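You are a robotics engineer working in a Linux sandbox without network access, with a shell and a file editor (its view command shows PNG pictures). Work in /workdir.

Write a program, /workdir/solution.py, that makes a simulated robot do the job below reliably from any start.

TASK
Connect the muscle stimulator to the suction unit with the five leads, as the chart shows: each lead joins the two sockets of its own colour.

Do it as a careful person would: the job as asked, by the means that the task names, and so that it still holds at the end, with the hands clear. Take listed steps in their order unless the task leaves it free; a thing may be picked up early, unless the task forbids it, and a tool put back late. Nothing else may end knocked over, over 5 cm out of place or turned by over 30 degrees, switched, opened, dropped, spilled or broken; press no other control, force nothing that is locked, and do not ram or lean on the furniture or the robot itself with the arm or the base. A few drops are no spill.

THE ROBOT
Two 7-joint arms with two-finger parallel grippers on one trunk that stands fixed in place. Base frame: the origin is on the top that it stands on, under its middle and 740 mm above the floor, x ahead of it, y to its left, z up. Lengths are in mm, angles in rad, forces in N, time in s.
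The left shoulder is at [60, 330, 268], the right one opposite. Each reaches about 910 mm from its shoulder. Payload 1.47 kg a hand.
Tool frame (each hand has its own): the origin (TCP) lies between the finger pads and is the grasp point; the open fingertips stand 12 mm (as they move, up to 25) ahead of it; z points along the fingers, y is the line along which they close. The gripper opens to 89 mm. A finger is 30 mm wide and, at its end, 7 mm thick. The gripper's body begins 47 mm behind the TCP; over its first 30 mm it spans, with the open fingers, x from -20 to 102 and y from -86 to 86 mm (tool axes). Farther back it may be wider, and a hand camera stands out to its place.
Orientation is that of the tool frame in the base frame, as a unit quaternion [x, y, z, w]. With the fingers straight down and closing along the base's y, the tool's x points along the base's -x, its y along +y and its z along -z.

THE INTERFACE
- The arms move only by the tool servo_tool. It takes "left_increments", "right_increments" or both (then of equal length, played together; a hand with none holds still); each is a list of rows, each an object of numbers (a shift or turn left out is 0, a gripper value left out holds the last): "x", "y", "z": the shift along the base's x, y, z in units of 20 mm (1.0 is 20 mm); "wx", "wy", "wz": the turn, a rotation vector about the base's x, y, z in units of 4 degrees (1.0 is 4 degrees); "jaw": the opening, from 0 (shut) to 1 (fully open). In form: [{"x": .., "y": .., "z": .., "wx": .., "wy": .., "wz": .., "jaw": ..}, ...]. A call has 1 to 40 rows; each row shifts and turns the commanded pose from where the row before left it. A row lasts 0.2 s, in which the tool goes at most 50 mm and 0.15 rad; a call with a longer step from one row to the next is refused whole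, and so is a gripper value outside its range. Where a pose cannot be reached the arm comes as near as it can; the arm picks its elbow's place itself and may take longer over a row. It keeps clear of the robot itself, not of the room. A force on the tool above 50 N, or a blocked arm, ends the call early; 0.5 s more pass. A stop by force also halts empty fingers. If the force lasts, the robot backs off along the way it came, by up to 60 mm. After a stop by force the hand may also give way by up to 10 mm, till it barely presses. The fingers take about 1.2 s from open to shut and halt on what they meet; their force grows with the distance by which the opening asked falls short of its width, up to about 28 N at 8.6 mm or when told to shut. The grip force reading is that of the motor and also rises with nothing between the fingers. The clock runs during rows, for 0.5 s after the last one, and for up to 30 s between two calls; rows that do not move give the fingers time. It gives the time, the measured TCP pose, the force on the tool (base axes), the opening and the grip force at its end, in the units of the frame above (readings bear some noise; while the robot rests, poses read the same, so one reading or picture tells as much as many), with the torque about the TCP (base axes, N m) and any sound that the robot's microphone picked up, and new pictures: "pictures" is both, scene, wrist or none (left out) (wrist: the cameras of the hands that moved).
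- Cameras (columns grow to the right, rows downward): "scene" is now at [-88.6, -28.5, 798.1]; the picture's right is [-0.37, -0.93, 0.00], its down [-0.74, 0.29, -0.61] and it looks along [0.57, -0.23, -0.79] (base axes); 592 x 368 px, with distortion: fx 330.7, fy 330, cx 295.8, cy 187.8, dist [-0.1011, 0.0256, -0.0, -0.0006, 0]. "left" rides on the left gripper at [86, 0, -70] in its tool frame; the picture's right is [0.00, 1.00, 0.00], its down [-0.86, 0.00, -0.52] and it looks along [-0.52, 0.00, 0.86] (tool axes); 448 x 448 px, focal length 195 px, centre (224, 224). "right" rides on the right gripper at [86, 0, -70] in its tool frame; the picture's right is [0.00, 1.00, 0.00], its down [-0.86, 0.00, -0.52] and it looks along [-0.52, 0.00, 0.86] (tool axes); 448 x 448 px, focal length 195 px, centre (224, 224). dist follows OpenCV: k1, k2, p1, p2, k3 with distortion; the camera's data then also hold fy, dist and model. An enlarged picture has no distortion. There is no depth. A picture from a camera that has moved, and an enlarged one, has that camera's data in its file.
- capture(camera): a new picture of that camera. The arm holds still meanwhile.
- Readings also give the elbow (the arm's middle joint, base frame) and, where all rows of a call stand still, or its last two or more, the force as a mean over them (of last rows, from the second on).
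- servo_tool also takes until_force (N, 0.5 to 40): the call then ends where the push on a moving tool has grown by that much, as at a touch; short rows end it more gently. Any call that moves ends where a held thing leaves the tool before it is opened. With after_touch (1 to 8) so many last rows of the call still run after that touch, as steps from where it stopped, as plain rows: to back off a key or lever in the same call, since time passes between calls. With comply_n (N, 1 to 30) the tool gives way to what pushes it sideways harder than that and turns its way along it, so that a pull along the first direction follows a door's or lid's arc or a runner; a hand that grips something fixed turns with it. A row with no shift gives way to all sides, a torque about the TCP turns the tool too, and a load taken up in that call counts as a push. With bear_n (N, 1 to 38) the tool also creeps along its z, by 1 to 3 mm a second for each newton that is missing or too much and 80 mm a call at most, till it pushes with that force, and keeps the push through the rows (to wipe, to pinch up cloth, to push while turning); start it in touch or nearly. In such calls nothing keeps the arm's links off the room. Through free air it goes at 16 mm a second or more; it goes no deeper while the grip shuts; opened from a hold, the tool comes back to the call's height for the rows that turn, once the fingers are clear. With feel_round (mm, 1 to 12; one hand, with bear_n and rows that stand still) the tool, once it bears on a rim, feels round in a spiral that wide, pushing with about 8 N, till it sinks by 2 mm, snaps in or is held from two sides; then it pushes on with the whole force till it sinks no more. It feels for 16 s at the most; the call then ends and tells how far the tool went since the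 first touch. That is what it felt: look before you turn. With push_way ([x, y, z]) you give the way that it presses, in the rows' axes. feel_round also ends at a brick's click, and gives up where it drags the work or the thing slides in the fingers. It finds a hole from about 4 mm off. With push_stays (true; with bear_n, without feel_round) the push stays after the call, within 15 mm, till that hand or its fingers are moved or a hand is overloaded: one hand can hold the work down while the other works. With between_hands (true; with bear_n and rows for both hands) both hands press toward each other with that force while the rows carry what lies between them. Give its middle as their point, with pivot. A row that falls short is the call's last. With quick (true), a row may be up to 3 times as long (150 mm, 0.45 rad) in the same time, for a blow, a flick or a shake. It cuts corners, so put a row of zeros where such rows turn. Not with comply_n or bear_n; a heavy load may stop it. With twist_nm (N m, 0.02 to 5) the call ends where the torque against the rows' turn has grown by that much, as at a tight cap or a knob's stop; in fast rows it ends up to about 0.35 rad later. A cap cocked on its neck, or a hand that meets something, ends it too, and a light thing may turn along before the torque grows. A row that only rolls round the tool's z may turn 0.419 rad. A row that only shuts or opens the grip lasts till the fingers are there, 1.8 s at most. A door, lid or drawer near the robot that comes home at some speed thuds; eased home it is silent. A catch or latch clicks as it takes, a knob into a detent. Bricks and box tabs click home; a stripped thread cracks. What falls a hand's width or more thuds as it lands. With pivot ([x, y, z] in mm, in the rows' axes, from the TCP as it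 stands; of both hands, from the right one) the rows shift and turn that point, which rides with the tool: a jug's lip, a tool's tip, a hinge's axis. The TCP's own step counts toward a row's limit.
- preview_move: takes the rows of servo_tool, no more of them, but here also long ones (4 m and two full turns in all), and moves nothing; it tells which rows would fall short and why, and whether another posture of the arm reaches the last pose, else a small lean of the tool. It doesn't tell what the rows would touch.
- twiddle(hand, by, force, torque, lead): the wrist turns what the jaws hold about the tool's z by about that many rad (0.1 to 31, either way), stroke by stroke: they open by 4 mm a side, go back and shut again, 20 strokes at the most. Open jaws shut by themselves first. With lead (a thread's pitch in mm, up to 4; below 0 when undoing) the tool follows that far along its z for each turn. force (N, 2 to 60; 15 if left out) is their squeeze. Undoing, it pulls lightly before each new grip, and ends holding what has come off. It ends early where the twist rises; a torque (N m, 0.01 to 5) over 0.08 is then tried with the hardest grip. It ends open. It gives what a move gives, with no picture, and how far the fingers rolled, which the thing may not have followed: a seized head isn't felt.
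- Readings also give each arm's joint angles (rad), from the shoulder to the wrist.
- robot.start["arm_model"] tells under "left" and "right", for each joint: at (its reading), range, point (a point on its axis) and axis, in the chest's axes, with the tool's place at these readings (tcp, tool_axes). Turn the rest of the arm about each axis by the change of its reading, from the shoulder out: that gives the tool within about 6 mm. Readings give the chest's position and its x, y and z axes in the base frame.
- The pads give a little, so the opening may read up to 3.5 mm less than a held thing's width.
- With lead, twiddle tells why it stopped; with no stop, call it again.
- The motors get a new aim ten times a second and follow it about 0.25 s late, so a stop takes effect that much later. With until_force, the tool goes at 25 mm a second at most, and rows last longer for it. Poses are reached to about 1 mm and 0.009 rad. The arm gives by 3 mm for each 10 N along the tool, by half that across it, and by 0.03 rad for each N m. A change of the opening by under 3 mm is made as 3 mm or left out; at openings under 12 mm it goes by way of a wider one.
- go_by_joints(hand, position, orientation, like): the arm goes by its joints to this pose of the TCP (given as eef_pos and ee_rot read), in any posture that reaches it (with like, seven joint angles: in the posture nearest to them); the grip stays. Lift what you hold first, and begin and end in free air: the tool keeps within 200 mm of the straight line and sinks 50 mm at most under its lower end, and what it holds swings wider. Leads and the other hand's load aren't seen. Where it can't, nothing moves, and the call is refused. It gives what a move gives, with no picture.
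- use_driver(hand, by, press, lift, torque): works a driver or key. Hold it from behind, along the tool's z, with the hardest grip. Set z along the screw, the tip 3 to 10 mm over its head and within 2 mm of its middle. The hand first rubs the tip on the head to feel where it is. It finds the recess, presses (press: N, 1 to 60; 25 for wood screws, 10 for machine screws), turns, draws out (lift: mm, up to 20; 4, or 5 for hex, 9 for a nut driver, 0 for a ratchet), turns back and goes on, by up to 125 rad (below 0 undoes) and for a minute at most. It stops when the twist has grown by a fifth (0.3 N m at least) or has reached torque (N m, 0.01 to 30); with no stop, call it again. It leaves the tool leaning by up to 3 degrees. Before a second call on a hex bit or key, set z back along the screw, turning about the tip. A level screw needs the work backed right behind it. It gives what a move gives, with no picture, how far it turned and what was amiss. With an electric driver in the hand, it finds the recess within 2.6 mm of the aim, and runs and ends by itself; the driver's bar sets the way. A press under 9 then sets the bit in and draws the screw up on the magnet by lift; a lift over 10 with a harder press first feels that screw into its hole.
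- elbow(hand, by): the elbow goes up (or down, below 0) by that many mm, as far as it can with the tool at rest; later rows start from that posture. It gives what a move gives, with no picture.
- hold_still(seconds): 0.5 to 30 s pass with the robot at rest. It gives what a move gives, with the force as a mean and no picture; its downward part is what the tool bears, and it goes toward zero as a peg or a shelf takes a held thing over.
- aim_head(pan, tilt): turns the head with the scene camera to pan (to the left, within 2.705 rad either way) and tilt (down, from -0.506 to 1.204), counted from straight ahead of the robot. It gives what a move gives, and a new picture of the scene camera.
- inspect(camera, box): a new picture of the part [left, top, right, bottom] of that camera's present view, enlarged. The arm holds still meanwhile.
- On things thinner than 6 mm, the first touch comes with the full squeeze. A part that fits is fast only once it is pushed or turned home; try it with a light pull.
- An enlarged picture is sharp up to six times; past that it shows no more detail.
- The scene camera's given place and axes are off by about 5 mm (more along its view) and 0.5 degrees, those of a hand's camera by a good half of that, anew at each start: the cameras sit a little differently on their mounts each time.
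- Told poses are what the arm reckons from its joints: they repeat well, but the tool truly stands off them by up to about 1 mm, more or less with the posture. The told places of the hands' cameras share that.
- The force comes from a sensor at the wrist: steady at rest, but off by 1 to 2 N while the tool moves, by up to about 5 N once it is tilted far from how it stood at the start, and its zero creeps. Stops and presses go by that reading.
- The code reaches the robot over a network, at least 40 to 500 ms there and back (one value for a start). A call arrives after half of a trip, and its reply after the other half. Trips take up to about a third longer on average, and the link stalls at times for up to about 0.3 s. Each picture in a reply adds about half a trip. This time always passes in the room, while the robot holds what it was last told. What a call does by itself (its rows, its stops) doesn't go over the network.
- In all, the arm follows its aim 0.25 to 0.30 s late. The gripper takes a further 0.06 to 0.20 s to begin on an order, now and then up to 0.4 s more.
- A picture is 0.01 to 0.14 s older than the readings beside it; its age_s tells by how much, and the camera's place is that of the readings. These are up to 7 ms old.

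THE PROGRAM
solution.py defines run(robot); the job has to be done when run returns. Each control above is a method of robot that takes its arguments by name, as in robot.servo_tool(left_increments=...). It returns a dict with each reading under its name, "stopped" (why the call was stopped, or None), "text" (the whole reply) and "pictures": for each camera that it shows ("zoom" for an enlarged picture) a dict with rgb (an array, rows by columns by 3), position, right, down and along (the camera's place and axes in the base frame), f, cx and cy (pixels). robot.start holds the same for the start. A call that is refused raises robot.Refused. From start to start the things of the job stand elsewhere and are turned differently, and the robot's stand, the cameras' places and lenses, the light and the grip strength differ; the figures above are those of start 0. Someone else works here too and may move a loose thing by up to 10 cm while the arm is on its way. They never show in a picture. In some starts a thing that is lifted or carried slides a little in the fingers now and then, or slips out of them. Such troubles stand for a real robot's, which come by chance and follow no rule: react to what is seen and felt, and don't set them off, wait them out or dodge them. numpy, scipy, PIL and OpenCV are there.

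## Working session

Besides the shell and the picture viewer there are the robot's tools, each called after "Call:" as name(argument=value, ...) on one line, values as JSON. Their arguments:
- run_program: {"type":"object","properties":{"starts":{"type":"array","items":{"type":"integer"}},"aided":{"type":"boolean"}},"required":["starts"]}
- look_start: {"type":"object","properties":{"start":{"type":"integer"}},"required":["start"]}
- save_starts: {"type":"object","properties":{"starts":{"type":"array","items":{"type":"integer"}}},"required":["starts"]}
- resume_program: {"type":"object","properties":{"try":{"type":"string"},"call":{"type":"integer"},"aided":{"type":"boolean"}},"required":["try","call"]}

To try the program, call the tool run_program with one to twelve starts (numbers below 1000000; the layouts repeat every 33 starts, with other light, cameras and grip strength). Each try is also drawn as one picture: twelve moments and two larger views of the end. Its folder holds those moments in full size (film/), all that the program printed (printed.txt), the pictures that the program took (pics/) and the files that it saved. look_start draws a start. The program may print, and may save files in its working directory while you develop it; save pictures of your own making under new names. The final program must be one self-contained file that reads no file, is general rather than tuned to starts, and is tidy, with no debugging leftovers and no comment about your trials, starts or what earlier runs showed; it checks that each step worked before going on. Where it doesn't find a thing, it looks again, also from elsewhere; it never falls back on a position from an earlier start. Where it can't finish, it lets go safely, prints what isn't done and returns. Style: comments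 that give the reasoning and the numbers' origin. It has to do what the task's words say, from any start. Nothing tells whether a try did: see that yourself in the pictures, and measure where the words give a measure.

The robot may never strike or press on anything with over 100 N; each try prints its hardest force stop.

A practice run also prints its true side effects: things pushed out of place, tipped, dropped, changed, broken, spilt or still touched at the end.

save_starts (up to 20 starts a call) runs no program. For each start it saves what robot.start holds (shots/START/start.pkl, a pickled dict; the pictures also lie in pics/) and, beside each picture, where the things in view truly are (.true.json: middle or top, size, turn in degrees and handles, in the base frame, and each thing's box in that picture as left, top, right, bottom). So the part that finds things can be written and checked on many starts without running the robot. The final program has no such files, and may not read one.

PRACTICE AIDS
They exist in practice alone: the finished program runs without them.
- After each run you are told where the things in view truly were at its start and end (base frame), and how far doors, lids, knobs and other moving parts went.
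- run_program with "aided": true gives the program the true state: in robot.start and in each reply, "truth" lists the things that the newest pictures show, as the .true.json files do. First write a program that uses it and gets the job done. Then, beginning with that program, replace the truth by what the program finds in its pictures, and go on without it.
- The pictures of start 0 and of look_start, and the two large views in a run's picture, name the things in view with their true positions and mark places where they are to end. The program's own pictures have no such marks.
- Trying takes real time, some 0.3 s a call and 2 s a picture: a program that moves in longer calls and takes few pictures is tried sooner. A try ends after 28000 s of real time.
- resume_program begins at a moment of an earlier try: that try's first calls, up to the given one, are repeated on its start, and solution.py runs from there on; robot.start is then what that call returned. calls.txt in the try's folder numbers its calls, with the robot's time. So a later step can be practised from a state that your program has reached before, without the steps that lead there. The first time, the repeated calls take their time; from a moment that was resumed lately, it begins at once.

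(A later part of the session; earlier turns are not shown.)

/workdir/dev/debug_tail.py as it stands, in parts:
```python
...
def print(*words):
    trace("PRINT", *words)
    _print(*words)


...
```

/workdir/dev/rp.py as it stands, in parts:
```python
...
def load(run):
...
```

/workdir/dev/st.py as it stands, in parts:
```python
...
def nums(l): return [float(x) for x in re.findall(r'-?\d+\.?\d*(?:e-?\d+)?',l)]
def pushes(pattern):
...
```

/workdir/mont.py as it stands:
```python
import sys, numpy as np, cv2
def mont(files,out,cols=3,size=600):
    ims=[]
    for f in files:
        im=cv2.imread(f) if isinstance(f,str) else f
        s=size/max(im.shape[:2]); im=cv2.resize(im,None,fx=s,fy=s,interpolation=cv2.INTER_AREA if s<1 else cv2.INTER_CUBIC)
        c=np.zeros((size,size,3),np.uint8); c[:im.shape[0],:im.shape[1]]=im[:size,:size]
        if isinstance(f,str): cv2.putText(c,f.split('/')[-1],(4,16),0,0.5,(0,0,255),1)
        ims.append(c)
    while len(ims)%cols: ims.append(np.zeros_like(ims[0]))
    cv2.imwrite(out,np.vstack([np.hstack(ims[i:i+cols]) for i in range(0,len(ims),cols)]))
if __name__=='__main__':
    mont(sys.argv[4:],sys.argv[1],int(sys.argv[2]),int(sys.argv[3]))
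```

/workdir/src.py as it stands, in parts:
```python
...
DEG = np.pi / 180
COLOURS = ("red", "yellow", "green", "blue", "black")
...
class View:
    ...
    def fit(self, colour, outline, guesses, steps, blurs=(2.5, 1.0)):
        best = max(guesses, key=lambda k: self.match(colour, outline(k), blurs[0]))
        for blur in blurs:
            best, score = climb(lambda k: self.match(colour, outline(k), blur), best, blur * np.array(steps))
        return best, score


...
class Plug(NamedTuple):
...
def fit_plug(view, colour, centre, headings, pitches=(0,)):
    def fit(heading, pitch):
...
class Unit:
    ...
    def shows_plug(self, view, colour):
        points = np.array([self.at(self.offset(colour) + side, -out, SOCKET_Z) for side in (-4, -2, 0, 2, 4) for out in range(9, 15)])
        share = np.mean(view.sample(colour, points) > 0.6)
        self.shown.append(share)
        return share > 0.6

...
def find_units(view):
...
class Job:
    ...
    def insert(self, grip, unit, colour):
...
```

```bash
cd /workdir && cat dev/t14.py; cat dev/rp.py; cat dev/pc.py; grep -n "near\|Trouble" runs/027_start230/log.txt | cut -c1-220 | tail -40
```

```text
import sys; sys.path.insert(0,'/workdir'); sys.path.insert(0,'/workdir/dev')
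import pickle, time, glob, re
from src import *
from rp import load
from st import nums
np.set_printoptions(precision=2,suppress=True,linewidth=200)
occ={True:[],False:[]}; pit=[]
for run in sorted(glob.glob('runs/027_*')):
    run=run[5:]; pics,shift,L=load(run)
    us=[find_units(View(p,shift))[0] for p in pics if p['label'].startswith('unit')]
    for p in pics:
        if p['label'].startswith('panel'):
            v=View(p,shift); u=min(us,key=lambda u:np.linalg.norm(u.middle-v.eye)); u.place,sc=u.fit(v); u.shown=[]
            old=nums(L[p['line']+2])[2::3]
            for c,o in zip(u.colours,old):
                u.shows_plug(v,c); occ[o>0.55].append((round(u.shown[-1],2),c,run[-3:],p['n'],o))
        if p['label'].startswith('plug'):
            v=View(p,shift); name=[l for l in L[:p['line']] if l.startswith('==')][-1].split()[3]; k=nums(p['label'])
            c=np.r_[k[4:6] if len(k)>4 else k[:2],17]; h=(k[6] if len(k)>4 else k[2])*DEG
            sc=[fit_plug(v,COLOURS.index(name),c,[h],[q]).score for q in PITCHES]
            pit.append(sc)
            if np.argmax(sc) or sc[0]<0.7: print(run,L[p['line']].split()[-1],name,np.array(sc))
print(sorted(occ[True])[:8]); print(sorted(occ[False])[-8:]); pit=np.array(pit); print(len(pit),np.percentile(pit[:,0]-pit[:,1],[5,25,50,95]))
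import sys, glob, json, re, numpy as np, cv2
sys.path.insert(0,'/workdir')
from mont import mont
def load(run):
    files=sorted(glob.glob(f'/workdir/runs/{run}/pics/*_zoom.png'),key=lambda f:int(f.split('/')[-1].split('_')[0]))
    L=open(f'/workdir/runs/{run}/log.txt').read().split('\n')
    idx=[i for i,l in enumerate(L) if l.startswith('   pic')]
    out=[]
    for n,(f,i) in enumerate(zip(files,idx)):
        j=json.load(open(f[:-3]+'json'))
        pic={k:(np.array(v) if isinstance(v,list) else v) for k,v in j.items()}
        pic['rgb']=cv2.cvtColor(cv2.imread(f),cv2.COLOR_BGR2RGB); pic['label']=L[i+1]; pic['n']=n; pic['line']=i
        out.append(pic)
    m=[l for l in L if l.startswith('calibrate')]
    shift=np.array(re.findall(r'-?\d+\.?\d*',m[-1])[:3],float) if m else None
    return out,shift,L
def show(pics,out,cols=4,size=400):
    ims=[]
    for p in pics:
        im=cv2.cvtColor(p['rgb'],cv2.COLOR_RGB2BGR).copy(); cv2.putText(im,'%d %s'%(p['n'],p['label'][:8]),(4,16),0,0.55,(255,0,255),1); ims.append(im)
    mont(ims,out,cols,size)
if __name__=='__main__':
    pics,_,_=load(sys.argv[1]); a=sys.argv[4:]
    sel=[pics[int(k)] for k in a] if a[0].isdigit() else [p for p in pics if p['label'].startswith(tuple(a))]
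    show(sel,'/workdir/v/a.png',int(sys.argv[2]),int(sys.argv[3]))
"""pc.py cols size RUN:call,call ... -> v/a.png"""
import sys; sys.path.insert(0,'/workdir/dev')
from rp import *
sel=[]
for a in sys.argv[3:]:
    run,calls=a.split(':'); pics,_,L=load(run)
    by={int(L[p['line']].split()[-1]):p for p in pics}
    for c in calls.split(','):
        p=by[int(c)]; p['n']=int(c); sel.append(p)
show(sel,'/workdir/v/a.png',int(sys.argv[1]),int(sys.argv[2]))
25:plug [ 297.95 -286.88] 194.54 0.79 near [(([ 298.22, -287.18]), (195.0), (0.8202062845230103))]
52:plug [ 720.01 -180.33] 29.05 0.79 near [(([ 719.8 , -180.52]), (29.0), (0.8232803344726562))]
81:plug [ 733.34 -139.63] 14.49 0.79 near [(([ 732.97, -139.67]), (14.0), (0.8326200246810913))]
108:plug [ 283.01 -226.86] 194.91 0.80 near [(([ 282.7 , -226.86]), (195.0), (0.861185610294342))]
136:plug [ 275.6  -196.99] 194.50 0.64 near [(([ 275.2 , -197.08]), (195.0), (0.8115619421005249))]
161:plug [699.39 -86.66] 18.87 0.66 near [(([698.57, -86.71]), (19.0), (0.8121042847633362))]
188:plug [710.85 -50.23] 14.42 0.72 near [(([709.79, -50.47]), (14.0), (0.8368783593177795))]
195:plug [ 739.89 -159.67] 14.34 0.84 near [(([ 741.29, -159.31]), (6.0), (0.8393976092338562))]
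203:plug [ 287.29 -163.5 ] 187.45 0.72 near [(([ 287.06, -163.35]), (187.0), (0.6974763870239258))]
211:plug [ 303.06 -212.95] 186.98 0.70 near [(([ 301.6 , -213.83]), (190.0), (0.8361031413078308))]
237:plug [ 741.27 -161.5 ] -3.91 0.80 near [(([ 741.84, -161.65]), (-4.0), (0.8193930387496948))]
278:PRINT Trouble: the green plug did not snap home.
300:PRINT Trouble: the green plug did not snap home.
307:plug [623.39 -62.16] 127.62 0.59 near [(([622.9 , -62.22]), (126.0), (0.5705460906028748))]
317:PRINT Trouble: the green plug has slipped in the fingers.
324:plug [624.69 -62.12] 127.63 0.58 near [(([624.45, -62.19]), (131.0), (0.5491452217102051))]
334:PRINT Trouble: the green plug has slipped in the fingers.
341:plug [ 719.32 -127.78] 41.37 0.85 near [(([ 718.66, -127.71]), (41.0), (0.8557552099227905))]
368:plug [ 307.86 -255.48] 172.60 0.79 near [(([ 307.79, -255.37]), (173.0), (0.8418604135513306))]
403:plug [627.59 -61.2 ] 133.51 0.54 near [(([628.14, -61.4 ]), (137.0), (0.5299271941184998))]
409:PRINT Trouble: the fingers met something on the way down.
431:PRINT Trouble: the green plug did not snap home.
453:PRINT Trouble: the green plug did not snap home.
475:PRINT Trouble: the green plug did not snap home.
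504:PRINT Trouble: the green plug did not snap home.
526:PRINT Trouble: the green plug did not snap home.
547:PRINT Trouble: the green plug did not snap home.
554:plug [630.44 -65.99] 137.49 0.68 near [(([629.25, -65.99]), (137.0), (0.7013203501701355))]
563:plug [653.55 -98.59] 136.70 0.70 near []
564:PRINT Trouble: the green plug is no longer there.
```

```bash
cd /workdir && sed -n 232,340p runs/027_start230/log.txt | sed -e 's/\(\.[0-9][0-9]\)[0-9]*/\1/g; s/  */ /g' | cut -c1-170
```

```text
swing right [ 0.2 0.61 0.23 1.26 -0.04 1.27 1.71]
 pic 238
panel [0.4 0.08 0. ] 0.61
depths 8.2/1/0.63 8.9/0/0.65 12.5/-17/0.07 9.2/-1/0.62 10.8/-20/0.14
 pic 240
plug [ 741.27 -161.5 ] -3.91 0.80 near [(([ 741.84, -161.65]), (-4.0), (0.81))]
others [([-28., 37.])]
grasp [-4.14 20. 4. ] 18.50 True
down [-0.74 0.97 0.34] [0.3 0.5 0.3]
shut 14.10 25.80 [0.3 0.6 0.5]
hold [582.8 52.34 118.49] [ 14.72 0. -20. ]
stopped left stopped in row 11 (left hand): the force on the tool changed [0.2 0.5 0.9]
held [-16.4 6.9 31.4] [1.1 0.26 0.61] [ 0.5 0.41 -0.08 1.91 0.52 0.67 -2.85]
 pic 249
in hand [ 0.6 -0.03 0.39] -0.04 0.60
socket [-0.83 0.3 ] 0.98
seat [104.72 20.16 0. ]
 press 0.00 -2.71 [ 0.16 -0.41] [0. 0.] 0.00
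 press 1.19 -0.75 [-0.26 0.39] [-0.21 0.2 ] 3.00
 press 4.15 -0.60 [-0.09 -0.11] [0.46 0. ] 6.00
 press 9.43 -0.48 [-0.02 -0.21] [-2.68 0.6 ] 11.00
 press 13.51 -0.58 [-0.4 -0.11] [-2.1 1.1] 16.00
 press 17.81 0.20 [ 0.22 -2.01] [0.49 2.1 ] 21.00
push False 0.20 17.81 [-0.2 -1.5 -0.5]
stopped right stopped in row 2 (right hand): it sank and bears again, or i [ 0.8 -0.1 0.8]
felt [ 1.48 3.58 -3.59] t: 433.4
left_eef_pos: [584.9, 52.5, 119.2]
left_ee_rot: [-0.12, 0.97, -0.17, 0.02]
left_contact_force: [-11.3, 5.8, 30.5]
left_mean force: [-12.63, 6.36, 31.26]
left_still pressing with: 32
left_
 press 0.00 12.58 [-0. 0.] [0. 0.] 0.00
push False 12.58 0.00 [-0.5 0. 0.1]
 pic 263
behind 5.70 [104.72 0. 0. ]
 press 0.00 0.21 [-0.26 -0.3 ] [0. 0.] 0.00
 press 0.14 3.22 [-0.22 -0.2 ] [-0.24 0. ] 3.00
 press 0.05 6.05 [1.1 0.8] [ 0.19 -0.1 ] 6.00
 press 0.03 8.99 [-0.7 -0.2] [ 0.1 -0.2] 9.00
 press 0.05 12.68 [-0.02 0.5 ] [-0.22 0.2 ] 12.00
push False 12.68 0.05 [0. 0.1 0. ]
 press 0.00 12.61 [-0.31 3.6 ] [0. 0.] 0.00
push False 12.61 0.00 [-0.1 -0.1 0.2]
 press 0.00 12.61 [-0.31 -2.4 ] [0. 0.] 0.00
push False 12.61 0.00 [ 0.1 -0.1 0.1]
PRINT Trouble: the green plug did not snap home.
== plug_in 1 green 454.30
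swing right [ 0.2 0.61 0.22 1.26 -0.04 1.27 1.71]
 pic 278
panel [ 1.24 -0.59 -0. ] 0.62
depths 8.4/2/0.63 9.1/1/0.65 -11.6/22/0.47 9.1/-1/0.63 10.9/-20/0.13
hold [584.18 51.79 118.49] [ 14.64 0. -20. ]
stopped left stopped in row 11 (left hand): the force on the tool changed [-0.1 0.4 0.6]
held [-13.4 7.7 31.3] [ 1.52 -0.59 0.51] [ 0.47 0.41 -0.06 1.9 0.51 0.66 -2.84]
 pic 288
behind 6.10 [104.64 0. 0. ]
 press 0.00 -0.03 [-0.35 0.4 ] [0. 0.] 0.00
 press -0.34 3.13 [ 0.27 -0.6 ] [ 0.29 -0.4 ] 3.00
 press 0.27 6.25 [-0.03 0.4 ] [ 0.24 -0.3 ] 6.00
 press 0.35 9.34 [ 0.3 -0.1] [ 0.53 -0.5 ] 9.00
 press 0.22 11.94 [-1.2 0.6] [ 0.46 -0.2 ] 12.00
 press 0.03 15.14 [ 0.34 -0.6 ] [ 0.51 -0.4 ] 15.00
push False 15.14 0.03 [ 0.5 0.1 -0.5]
 press 0.00 15.11 [0.24 2.3 ] [0. 0.] 0.00
push False 15.11 0.00 [ 0. -0.1 0. ]
 press 0.00 15.11 [ 0.24 -3.7 ] [0. 0.] 0.00
push False 15.11 0.00 [0. 0. 0.1]
PRINT Trouble: the green plug did not snap home.
== plug_in 1 green 492.30
swing right [ 0.23 0.61 0.18 1.25 -0.01 1.28 1.7 ]
 pic 304
panel [ 0.73 -0.53 -0. ] 0.62
depths 8.5/2/0.63 9.1/1/0.66 4.2/12/0.21 8.9/-1/0.62 11.1/-19/0.13
 pic 306
plug [623.39 -62.16] 127.62 0.59 near [(([622.9 , -62.22]), (126.0), (0.57))]
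others []
grasp [126.25 10. -8. ] 18.50 True
down [0.35 0.12 1.29] [0.1 0.3 0.7]
shut 14.10 26.30 [ 0.1 -0.4 0.8]
hold [585.14 51.32 118.49] [ 14.5 0. -20. ]
stopped left stopped in row 11 (left hand): the force on the tool changed [0. 0.7 0.4]
held [-15.7 7.8 31.2] [ 1.46 -0.02 0.41] [ 0.46 0.41 -0.04 1.9 0.5 0.67 -2.84]
 pic 315
in hand [-1.68 -0.13 -2.26] 18.38 0.54
PRINT Trouble: the green plug has slipped in the fingers.
== plug_in 1 green 527.50
swing right [0.27 0.61 0.12 1.26 0.02 1.27 1.68]
 pic 325
panel [ 0.62 -0.53 -0. ] 0.62
depths 8.3/2/0.63 9.1/1/0.65 -5.2/18/0.25 9.1/-1/0.63 8.5/-19/0.13
 pic 327
plug [624.69 -62.12] 127.63 0.58 near [(([624.45, -62.19]), (131.0), (0.54))]
others []
grasp [131.5 10. -10. ] 18.50 True
down [0.59 0.24 0.38] [0.5 0.3 1.1]
shut 14.10 25.30 [0.5 0.3 1.1]
hold [585.88 50.81 118.49] [ 14.42 0. -20. ]
stopped left stopped in row 12 (left hand): the force on the tool changed [-0.1 0.6 0.7]
held [-16.2 8.5 30.8] [ 1.92 -0.81 0.51] [ 0.45 0.42 -0.03 1.89 0.49 0.66 -2.83]
 pic 336
in hand [-1.34 -0.22 -1.98] 16.17 0.38
PRINT Trouble: the green plug has slipped in the fingers.
== plug_in 1 black 564.60
swing right [ 0.19 0.62 0.23 1.25 -0.04 1.27 1.71]
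 pic 346
panel [ 0.3 -0.48 -0. ] 0.62
depths 8.6/2/0.63 9.2/1/0.65 -11.6/28/0.45 9.2/-1/0.62 8.0/-21/0.12
 pic 348
```

```bash
cd /workdir && grep -n "PRINT\|Error\|^==\|^swing" runs/027_start227/log.txt | cut -c1-330 | head -40; for s in 200 201 203 212; do echo $s; grep "PRINT" runs/027_start$s/log.txt | sort | uniq -c | cut -c1-200; done
```

```text
1:swing left [ 0.3  -0.44 -0.15  1.96 -0.07  1.61 -2.2 ]
2:swing right [-0.48 -0.04  0.06  1.6   0.23  1.72  1.08]
7:swing right [-0.32 -0.06  0.17  2.15  0.07  1.11  0.76]
10:swing right [-0.45  0.37  0.05  1.08  0.23  1.68  0.82]
14:swing right [ 0.14  0.72 -0.03  1.05  0.1   1.41  1.03]
17:swing right [-0.23 -0.12  0.01  2.21  0.07  1.11  0.71]
22:== plug_in 0 blue 27.40
23:swing right [-0.22 -0.12  0.01  2.21  0.07  1.11  0.71]
49:== plug_in 1 blue 69.00
50:swing right [0.11 0.77 0.02 0.99 0.11 1.35 1.05]
76:== plug_in 1 red 115.20
77:swing right [ 0.13  0.77 -0.03  0.99  0.14  1.35  1.03]
103:== plug_in 0 black 158.10
104:swing right [-0.22 -0.12  0.01  2.21  0.07  1.11  0.7 ]
130:== plug_in 0 yellow 202.20
131:swing right [-0.3  -0.12  0.08  2.21  0.07  1.11  0.7 ]
158:== plug_in 1 yellow 245.20
159:PRINT Trouble: it found no way there; nothing moved.
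160:== plug_in 1 yellow 252.20
161:PRINT Trouble: it found no way there; nothing moved.
162:== plug_in 1 yellow 256.60
163:PRINT Trouble: it found no way there; nothing moved.
164:== plug_in 1 yellow 260.90
165:PRINT Trouble: it found no way there; nothing moved.
166:== lay_out 1 green 265.30
167:PRINT Trouble: it found no way there; nothing moved.
168:== lay_out 1 green 269.70
169:PRINT Trouble: it found no way there; nothing moved.
170:== lay_out 1 green 274.10
171:PRINT Trouble: it found no way there; nothing moved.
172:== lay_out 1 green 278.50
173:PRINT Trouble: it found no way there; nothing moved.
174:== plug_in 0 green 282.80
175:swing right [-0.31 -0.12  0.09  2.21  0.08  1.11  0.7 ]
208:== plug_in 1 green 340.90
209:swing right [0.09 0.78 0.06 0.98 0.08 1.35 1.06]
216:PRINT Trouble: the green plug lies where the fingers can't get at it.
217:== plug_in 1 green 357.70
218:swing right [0.11 0.78 0.02 0.99 0.11 1.35 1.04]
225:PRINT Trouble: the green plug lies where the fingers can't get at it.
200
      1 PRINT Not plugged in: black at the suction unit
     13 PRINT Trouble: the left hand does not meet the unit's top.
201
      9 PRINT Trouble: the left hand does not meet the unit's top.
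203
      6 PRINT Trouble: the green plug lies where the fingers can't get at it.
     12 PRINT Trouble: the left hand does not meet the unit's top.
212
      1 PRINT Not plugged in: black at the suction unit
     12 PRINT Trouble: the left hand does not meet the unit's top.
```

```bash
cd /workdir && cat dev/st.py; python3 dev/st.py 'runs/027_*/log.txt' | tail -30
```

```text
import sys, glob, re, numpy as np
def nums(l): return [float(x) for x in re.findall(r'-?\d+\.?\d*(?:e-?\d+)?',l)]
def pushes(pattern):
    out=[]
    for f in sorted(glob.glob(pattern)):
        cur=None; rec={}
        for l in open(f):
            if l.startswith('=='): rec=dict(run=f.split('/')[-2],name=' '.join(l.split()[2:4]))
            elif l.startswith('grasp'): rec['grasp']=nums(l)
            elif l.startswith('down'): rec['down']=nums(l)
            elif l.startswith('   pic'): rec['lastpic']=int(l.split()[-1])
            elif l.startswith('in hand'): rec['hand']=nums(l); rec['pic']=rec['lastpic']
            elif l.startswith('socket'): rec['socket']=nums(l)
            elif l.startswith('seat'): rec['seat']=nums(l); cur=[]
            elif l.startswith('   press') and cur is not None: cur.append(nums(l))
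            elif l.startswith('push') and cur is not None:
                out.append(dict(rec,P=np.array(cur),ok='True' in l)); cur=None
    return out
if __name__=='__main__':
    import cv2
    S=pushes(sys.argv[1]); runs=sorted(set(s['run'] for s in S)); ims=[]
    for r in runs:
        im=np.full((260,400,3),255,np.uint8)
        for d in range(-3,14,3): cv2.line(im,(20+(d+3)*22,0),(20+(d+3)*22,260),(0,0,0) if d in (0,9) else (220,220,220),1)
        for F in range(0,41,10): cv2.line(im,(0,250-F*6),(400,250-F*6),(220,220,220),1)
        for s in S:
            if s['run']!=r: continue
            pts=np.c_[20+(s['P'][:,1]+3)*22,250-s['P'][:,0]*6].astype(np.int32)
            col=(0,0,255) if not s['ok'] else (200,100,0) if s['seat'][1]<12 else (0,160,0)
            cv2.polylines(im,[pts],False,col,1,cv2.LINE_AA); cv2.circle(im,tuple(int(k) for k in pts[-2]),2,col,-1)
        cv2.putText(im,r[-8:]+' sock %.1f'%np.mean([s['socket'][1] for s in S if s['run']==r]),(4,14),0,0.5,(0,0,0),1); ims.append(im)
    while len(ims)%4: ims.append(ims[0]*0)
    cv2.imwrite('/workdir/v/a.png',np.vstack([np.hstack(ims[i:i+4]) for i in range(0,len(ims),4)]))
    np.set_printoptions(precision=2,suppress=True)
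    for lo,hi in ((-5,7),(7,17),(17,40)):
        K=[s for s in S if s['ok'] and lo<s['seat'][1]<=hi]
        if K:
            a=np.array([np.r_[s['P'][-1,2:6],s['P'][-2,2:6],s['hand'][:4]] for s in K]); print(lo,hi,len(K),a.mean(0),a.std(0))
-5 7 78 [-0.21 -0.34  0.68  1.82 -0.13 -0.41 -0.    2.   -0.32 -0.07 -0.25  3.6 ] [0.27 0.28 1.65 1.86 0.29 0.3  1.55 1.58 0.4  0.29 0.39 1.82]
7 17 14 [-0.33 -0.21  0.87  1.69 -0.14 -0.23  0.86  0.81  0.06 -0.1   0.07  1.06] [0.26 0.33 1.74 2.47 0.36 0.34 1.97 1.72 0.37 0.49 0.3  2.15]
17 40 19 [-0.1   0.07  0.57  0.13  0.01  0.13  0.21 -0.05  0.36  0.06  0.2  -0.44] [0.28 0.41 1.31 1.53 0.31 0.35 1.01 1.14 0.44 0.44 0.34 2.22]
```

View /workdir/v/a.png

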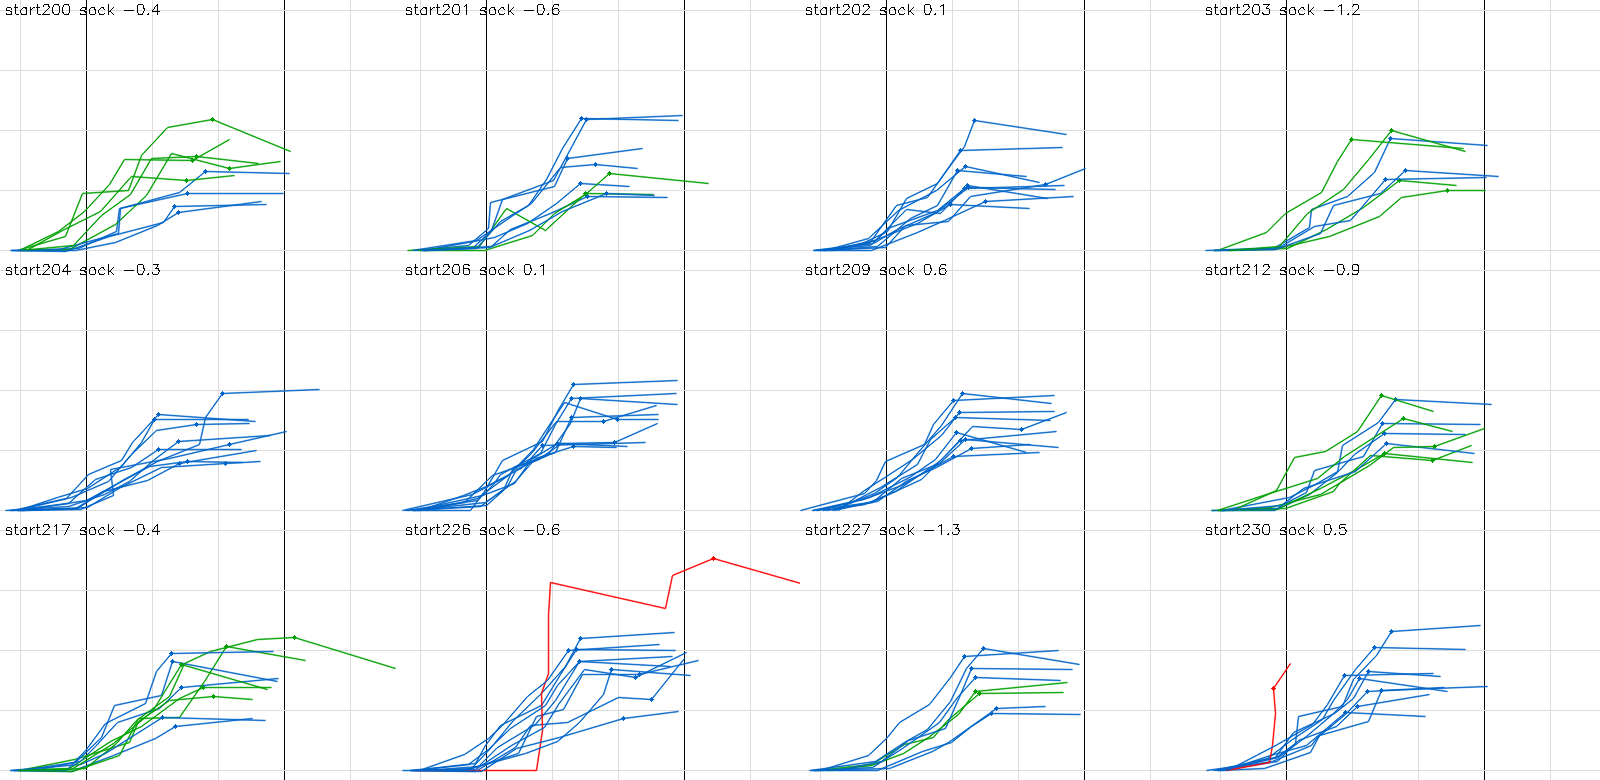

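```bash
cd /workdir && python3 - <<'E'
import sys; sys.path.insert(0,'dev')
from st import *
np.set_printoptions(precision=2,suppress=True,linewidth=200)
for s in pushes('runs/027_*/log.txt'):
    if not s['ok'] or s['run'][-3:] in ('226','230'): print(s['run'][-3:],s['name'],s['ok'],s['pic'],'grasp',s['grasp'][:3],'down',s['down'][:3],'hand',s['hand'],'sock',s['socket'],'seat',s['seat'][1:], s['P'][-2,2:6])
E
```

```text
226 0 blue True 36 grasp [190.14, 10.0, 0.0] down [0.53, -0.35, 1.19] hand [0.05, -0.07, 0.14, 1.81, 0.7] sock [0.2, -1.3, 0.98] seat [9.91, 0.0] [-0.43 -0.3   0.56  1.2 ]
226 1 blue True 63 grasp [26.45, 0.0, 0.0] down [0.02, -0.32, 0.5] hand [0.2, -0.02, 0.27, 1.96, 0.76] sock [0.56, -0.01, 0.95] seat [-0.03, 0.0] [-0.14 -0.7  -2.42  3.  ]
226 1 red True 90 grasp [9.93, 0.0, 0.0] down [0.2, 0.56, 0.6] hand [-0.02, -0.37, -0.18, 4.71, 0.74] sock [0.6, -0.31, 0.96] seat [-0.01, 0.0] [-0.05 -0.4  -0.79  4.  ]
226 0 yellow True 117 grasp [190.16, 5.0, 0.0] down [1.05, 1.03, 0.64] hand [0.3, -0.17, 0.53, 1.61, 0.61] sock [0.55, -0.61, 0.95] seat [4.84, 0.0] [-0.13 -0.6   0.27  1.1 ]
226 1 yellow True 144 grasp [13.73, 0.0, 0.0] down [0.77, -0.71, 1.7] hand [-0.04, -0.35, -0.06, 0.94, 0.64] sock [0.72, -0.22, 0.92] seat [0.23, 0.0] [-0.17 -0.2  -1.87  4.  ]
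226 0 green False 198 grasp [195.74, 0.0, 0.0] down [0.41, -0.15, 3.7] hand [-0.19, 0.08, -0.25, -6.1, 0.72] sock [0.29, -1.07, 0.95] seat [0.26, 0.0] [-0.22 -0.3   2.08 -1.7 ]
226 1 green True 309 grasp [-9.14, 5.0, 8.0] down [0.25, 0.39, 0.94] hand [-0.68, -0.53, -0.48, 2.42, 0.67] sock [0.76, 0.37, 0.97] seat [4.76, 0.0] [-0.64 -0.46 -0.23  2.6 ]
226 0 black True 342 grasp [190.83, 10.0, 0.0] down [-0.23, -0.14, 0.49] hand [0.12, 0.1, 0.38, 2.95, 0.71] sock [-0.05, -1.76, 0.75] seat [9.8, 0.0] [ 0.3   0.3  -3.33  3.1 ]
226 1 black True 369 grasp [5.15, 0.0, 0.0] down [0.3, 0.12, 0.8] hand [-0.26, 0.1, -0.43, 4.9, 0.92] sock [0.43, 0.07, 0.7] seat [0.12, 0.0] [ 0.01 -0.5  -1.02  1.7 ]
226 0 red True 396 grasp [150.76, 10.0, 0.0] down [-0.1, 0.11, 0.59] hand [0.33, -1.06, 0.3, 1.64, 0.68] sock [0.74, -1.19, 0.98] seat [10.11, 10.0] [-0.42 -0.04  4.04 -0.9 ]
226 0 green True 431 grasp [108.99, 0.0, 0.0] down [0.89, -0.12, 1.2] hand [-0.45, -0.37, -0.26, 5.99, 0.65] sock [0.23, -0.91, 0.94] seat [-0.12, 0.0] [-0.41 -0.8   0.73  3.7 ]
230 0 blue True 36 grasp [194.88, 0.0, 0.0] down [0.37, -0.04, 1.5] hand [-0.34, -0.37, -0.21, 5.14, 0.7] sock [-0.69, 0.4, 0.91] seat [0.16, 0.0] [ 0.08 -0.6  -1.05  5.2 ]
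230 1 blue True 64 grasp [29.31, 0.0, 0.0] down [0.6, -1.09, 0.7] hand [-0.81, 0.4, -0.7, 5.32, 0.73] sock [-0.84, -0.09, 0.92] seat [0.2, 0.0] [ 0.42 -0.29 -1.67  2.2 ]
230 1 red True 92 grasp [14.31, 0.0, 0.0] down [-0.05, 0.06, 1.2] hand [-0.18, 0.19, -0.04, 1.68, 0.66] sock [-0.66, -0.47, 0.95] seat [-0.21, 0.0] [-0.33 -0.1  -3.48  3.  ]
230 0 black True 118 grasp [194.56, 0.0, 2.0] down [-0.24, -0.61, 0.75] hand [-0.23, 0.11, -0.15, 5.08, 0.74] sock [-0.86, 1.1, 0.79] seat [0.03, 0.0] [ 0.2  -0.11 -0.61  4.5 ]
230 0 yellow True 145 grasp [194.71, 0.0, 0.0] down [0.68, -0.01, 0.7] hand [-0.24, -0.01, -0.21, 1.65, 0.68] sock [-0.86, 0.48, 0.93] seat [0.13, 0.0] [-0.08 -0.8   0.08  3.  ]
230 1 yellow True 170 grasp [18.79, 0.0, 0.0] down [-0.67, 0.98, 0.3] hand [0.3, 0.16, 0.17, 0.73, 0.7] sock [-0.69, 0.35, 0.92] seat [-0.0, 0.0] [-0.   -0.5  -4.38  5.4 ]
230 0 green True 224 grasp [189.81, 0.0, 0.0] down [0.38, 0.09, 0.6] hand [-0.55, 0.15, -0.36, 5.64, 0.76] sock [-1.09, 0.96, 0.96] seat [-0.12, 0.0] [ 0.48 -0.6   2.38 -0.2 ]
230 1 green False 249 grasp [-4.14, 20.0, 4.0] down [-0.74, 0.97, 0.34] hand [0.6, -0.03, 0.39, -0.04, 0.6] sock [-0.83, 0.3, 0.98] seat [20.16, 0.0] [-0.4  -0.11 -2.1   1.1 ]
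230 1 black True 357 grasp [41.33, 0.0, 0.0] down [0.07, 0.25, 0.4] hand [-0.83, -0.25, -0.43, 5.48, 0.91] sock [-0.75, 1.05, 0.74] seat [0.19, -5.0] [-0.04 -0.49 -2.8   2.  ]
230 0 red True 385 grasp [172.65, 0.0, 0.0] down [0.36, 0.07, 0.6] hand [-0.26, -0.07, -0.1, 1.98, 0.72] sock [-0.82, 0.5, 0.97] seat [0.01, 0.0] [-0.16 -0.3  -0.19  3.1 ]
```

```bash
cd /workdir && python3 dev/pc.py 3 500 027_start226:198,90 027_start230:249,315,336,170
```

```text
(no output)
```

View /workdir/v/a.png

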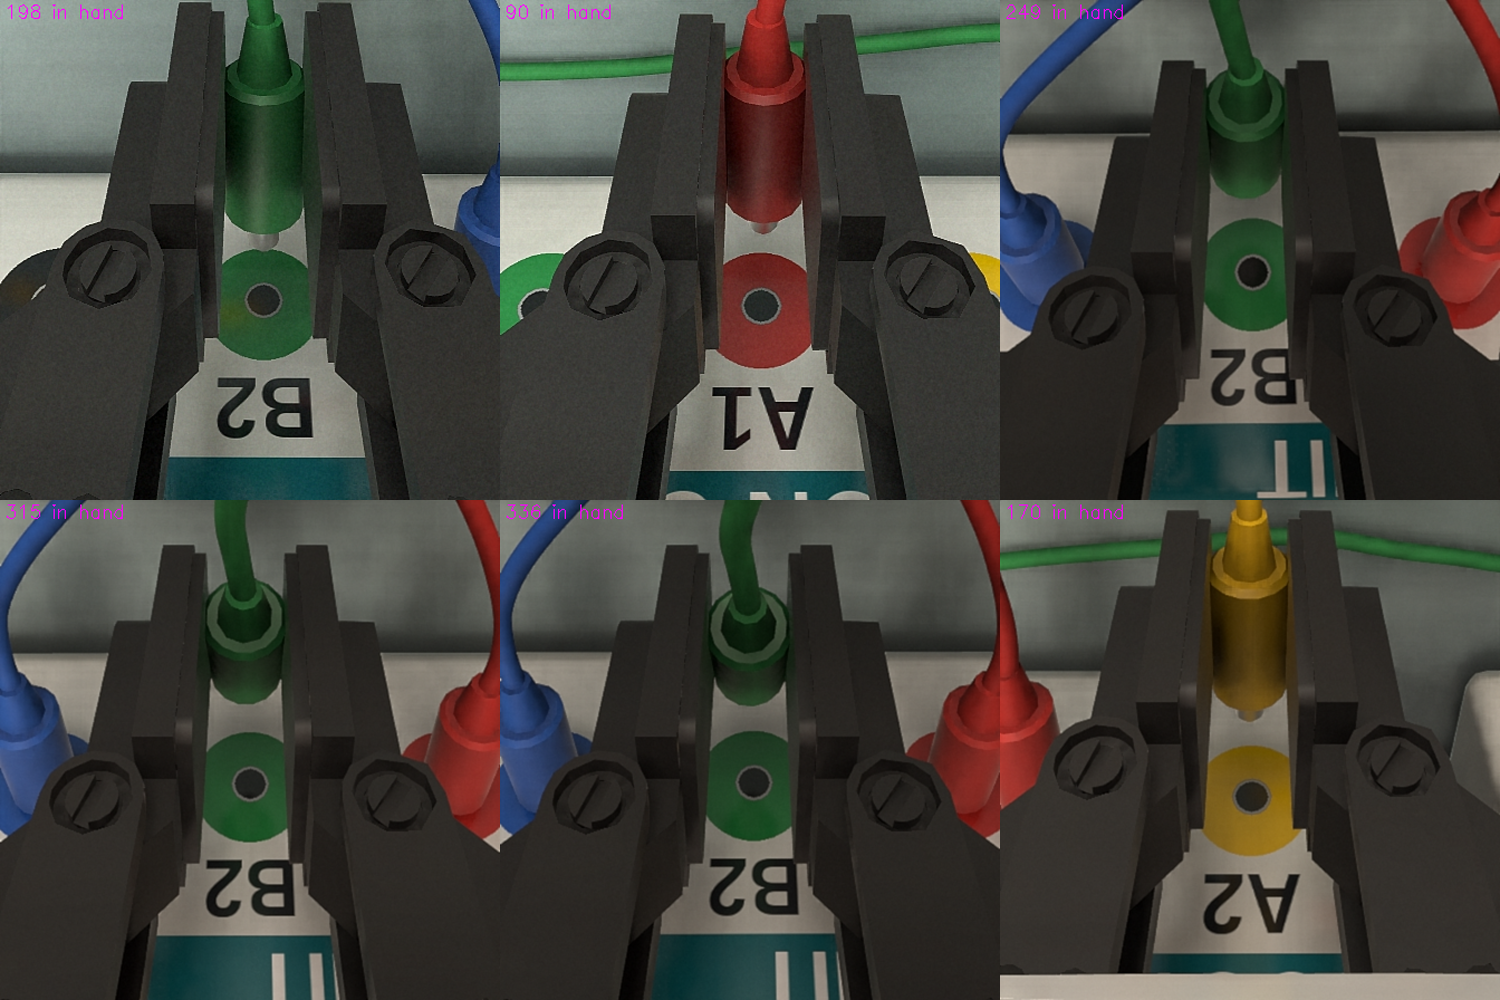

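```bash
cd /workdir && python3 - <<'E'
import sys; sys.path.insert(0,'dev')
from st import *
np.set_printoptions(precision=1,suppress=True,linewidth=200)
S=pushes('runs/027_*/log.txt')
for F,dF,adv in ((11,6,0.8),(9,5,0.8),(9,4,0.6),(8,4,0.8),(10,5,1.0),(10,5,1.2),(9,5,1.2)):
    hit=[]
    for s in S:
        P=s['P']; t=None
        for f,d in P[:,:2]:
            if t is None and f>2: t=(f,d)
            if t and f>F and f-t[0]>dF and d-t[1]<adv: hit.append((s['ok'],round(f),s['run'][-3:])); break
    print(F,dF,adv,hit)
for s in S:
    if not s['ok']: print(s['P'][:,[0,1,6]].T)
print(np.percentile([s['P'][:,0].max() for s in S if s['ok']],[0,5,50,95,100]), np.percentile([s['P'][-1,1] for s in S if s['ok']],[0,5,50,95,100]),np.percentile([s['P'][-2,1] for s in S if s['ok']],[0,5,50,95,100]))
E
cat > dev/t15.py <<'E'
import sys; sys.path.insert(0,'/workdir'); sys.path.insert(0,'/workdir/dev')
import glob
from src import *
from rp import load
from st import nums
np.set_printoptions(precision=2,suppress=True,linewidth=200)
out=[]
for run in sorted(glob.glob('runs/027_*')):
    run=run[5:]; pics,shift,L=load(run)
    us=[find_units(View(p,shift))[0] for p in pics if p['label'].startswith('unit')]
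    for p in pics:
        if p['label'].startswith('panel'):
            v=View(p,shift); u=min(us,key=lambda u:np.linalg.norm(u.middle-v.eye)); u.place,sc=u.fit(v); u.shown=[]
            old=nums(L[p['line']+2])[2::3]
            for c,o in zip(u.colours,old):
                u.shows_plug(v,c); out.append((round(float(u.shown[-1]),2),o,c,run[-3:],L[p['line']].split()[-1]))
print([k for k in out if 0.05<k[0]<0.97 or (k[0]>0.5)!=(k[1]>0.49)])
E
time python3 dev/t15.py
```

```text
11 6 0.8 [(False, 13, '226'), (False, 14, '230')]
9 5 0.8 [(True, 9, '200'), (True, 11, '217'), (False, 13, '226'), (False, 9, '230')]
9 4 0.6 [(False, 13, '226'), (False, 9, '230')]
8 4 0.8 [(True, 9, '200'), (True, 8, '201'), (True, 8, '206'), (True, 11, '217'), (False, 13, '226'), (False, 9, '230')]
10 5 1.0 [(True, 11, '217'), (False, 13, '226'), (False, 14, '230')]
10 5 1.2 [(True, 11, '217'), (False, 13, '226'), (False, 14, '230')]
9 5 1.2 [(True, 9, '200'), (True, 11, '217'), (False, 13, '226'), (False, 9, '230')]
[[ 0.  -0.  -0.1  6.5 12.8 16.1 25.7 31.2 26.9 32.4 35.3 28.3]
 [-3.3 -0.   2.3  2.6  2.5  2.8  2.9  2.9  8.1  8.5 10.4 17. ]
 [ 0.   3.   6.   9.  12.2 15.4 19.1 22.4 25.7 29.1 32.6 36. ]]
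[[ 0.   1.2  4.2  9.4 13.5 17.8]
 [-2.7 -0.8 -0.6 -0.5 -0.6  0.2]
 [ 0.   3.   6.  11.  16.  21. ]]
[ 7.6  8.7 14.4 21.7 24. ] [ 5.9  6.5  8.1  9.5 14.1] [2.5 3.1 4.3 6.8 9.5]
[(0.0, 0.5, 2, '226', '272'), (0.0, 0.53, 2, '230', '419'), (0.0, 0.53, 2, '230', '445'), (0.0, 0.53, 2, '230', '471'), (0.0, 0.55, 2, '230', '497'), (0.0, 0.53, 2, '230', '505'), (0.0, 0.54, 2, '230', '530'), (0.0, 0.52, 2, '230', '556')]
real	0m10.915s
user	0m10.837s
sys	0m0.292s
```

```bash
cd /workdir && cat > dev/t16.py <<'E'
import sys; sys.path.insert(0,'/workdir'); sys.path.insert(0,'/workdir/dev')
import glob
from src import *
from rp import load
from st import nums
np.set_printoptions(precision=2,suppress=True,linewidth=200)
gaps=[]
for run in sorted(glob.glob(sys.argv[1])):
    run=run[5:]; pics,shift,L=load(run)
    last=None
    for p in pics:
        if p['label'].startswith('panel'): last=p
        if p['label'].startswith('plug'):
            v=View(p,shift); name=[l for l in L[:p['line']] if l.startswith('==')][-1].split()[3]; k=nums(p['label'])
            c=np.r_[k[4:6] if len(k)>4 else k[:2],17]; h=k[2]*DEG
            sc=[fit_plug(v,COLOURS.index(name),c,[q]).score for q in (h,h+np.pi)]
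            so=[fit_plug(View(last,shift),COLOURS.index(name),np.r_[k[:2],17],[q]).score for q in (h,h+np.pi)] if last else [1,0]
            last=None
            gaps.append((sc[0]-sc[1],so[0]-so[1]))
            if min(gaps[-1])<0.08 or sc[0]<0.65: print(run,L[p['line']].split()[-1],name,round(k[2]),np.array(so),np.array(sc))
print(np.percentile(gaps,[5,25,50,95],axis=0).T)
E
time python3 dev/t16.py 'runs/027_*'
```

```text
027_start200 175 yellow -1 [0.68 0.54] [0.66 0.64]
027_start200 219 green 165 [0.7  0.56] [0.63 0.52]
027_start203 251 green 174 [0.69 0.54] [0.56 0.58]
027_start203 260 green 174 [0.69 0.54] [0.55 0.58]
027_start203 269 green 174 [0.69 0.55] [0.56 0.59]
027_start203 278 green 174 [0.67 0.53] [0.56 0.58]
027_start203 351 black 16 [0.77 0.71] [0.8  0.72]
027_start203 370 black 15 [0.75 0.69] [0.74 0.72]
027_start203 500 green 162 [0.62 0.52] [0.59 0.6 ]
027_start203 509 green 162 [0.61 0.51] [0.6 0.6]
027_start212 158 yellow -3 [0.69 0.54] [0.69 0.68]
027_start212 201 green 163 [0.64 0.52] [0.6  0.49]
027_start217 157 yellow 9 [0.67 0.53] [0.65 0.63]
027_start217 201 green 174 [0.71 0.56] [0.65 0.55]
027_start226 232 green 83 [0.62 0.54] [0.7  0.62]
027_start226 253 green 84 [0.62 0.54] [0.68 0.62]
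027_start230 306 green 128 [0.59 0.51] [0.57 0.54]
027_start230 327 green 128 [0.58 0.5 ] [0.55 0.53]
027_start230 410 green 134 [0.54 0.47] [0.53 0.5 ]
027_start230 583 green 137 [0.68 0.55] [0.7  0.63]
027_start230 595 green 137 [1 0] [0.45 0.41]
[[0.03 0.12 0.13 0.15]
 [0.12 0.14 0.15 1.  ]]
real	0m21.202s
user	0m21.192s
sys	0m0.328s
```

```bash
cd /workdir && sed -e 's/fit_plug(v,COLOURS.index(name),c,\[q\]).score/SC(v,COLOURS.index(name),c,q)/; s/fit_plug(View(last,shift),COLOURS.index(name),np.r_\[k\[:2\],17\],\[q\]).score/SC(View(last,shift),COLOURS.index(name),np.r_[k[:2],17],q)/; s/^gaps=\[\]/gaps=[]\ndef SC(v,c,x,q):\n    p=fit_plug(v,c,x,[q]); return p.score+0.04*len(follow_cable(v,c,p)[:3])/; s/<0.08 or sc\[0\]<0.65/<0.13/' dev/t16.py > dev/t17.py; time python3 dev/t17.py 'runs/027_*'; python3 dev/pc.py 3 500 027_start203:251,500,370 027_start230:595,410 027_start200:175
```

```text
027_start203 251 green 174 [0.77 0.54] [0.68 0.58]
027_start203 260 green 174 [0.77 0.54] [0.67 0.58]
027_start203 269 green 174 [0.77 0.55] [0.68 0.59]
027_start203 278 green 174 [0.75 0.53] [0.68 0.58]
027_start203 500 green 162 [0.62 0.52] [0.71 0.6 ]
027_start203 509 green 162 [0.61 0.51] [0.72 0.6 ]
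027_start212 201 green 163 [0.64 0.52] [0.72 0.49]
027_start212 212 green 162 [1 0] [0.72 0.61]
[[0.14 0.23 0.25 0.27]
 [0.18 0.25 0.27 1.  ]]
real	0m29.373s
user	0m29.332s
sys	0m0.360s
```

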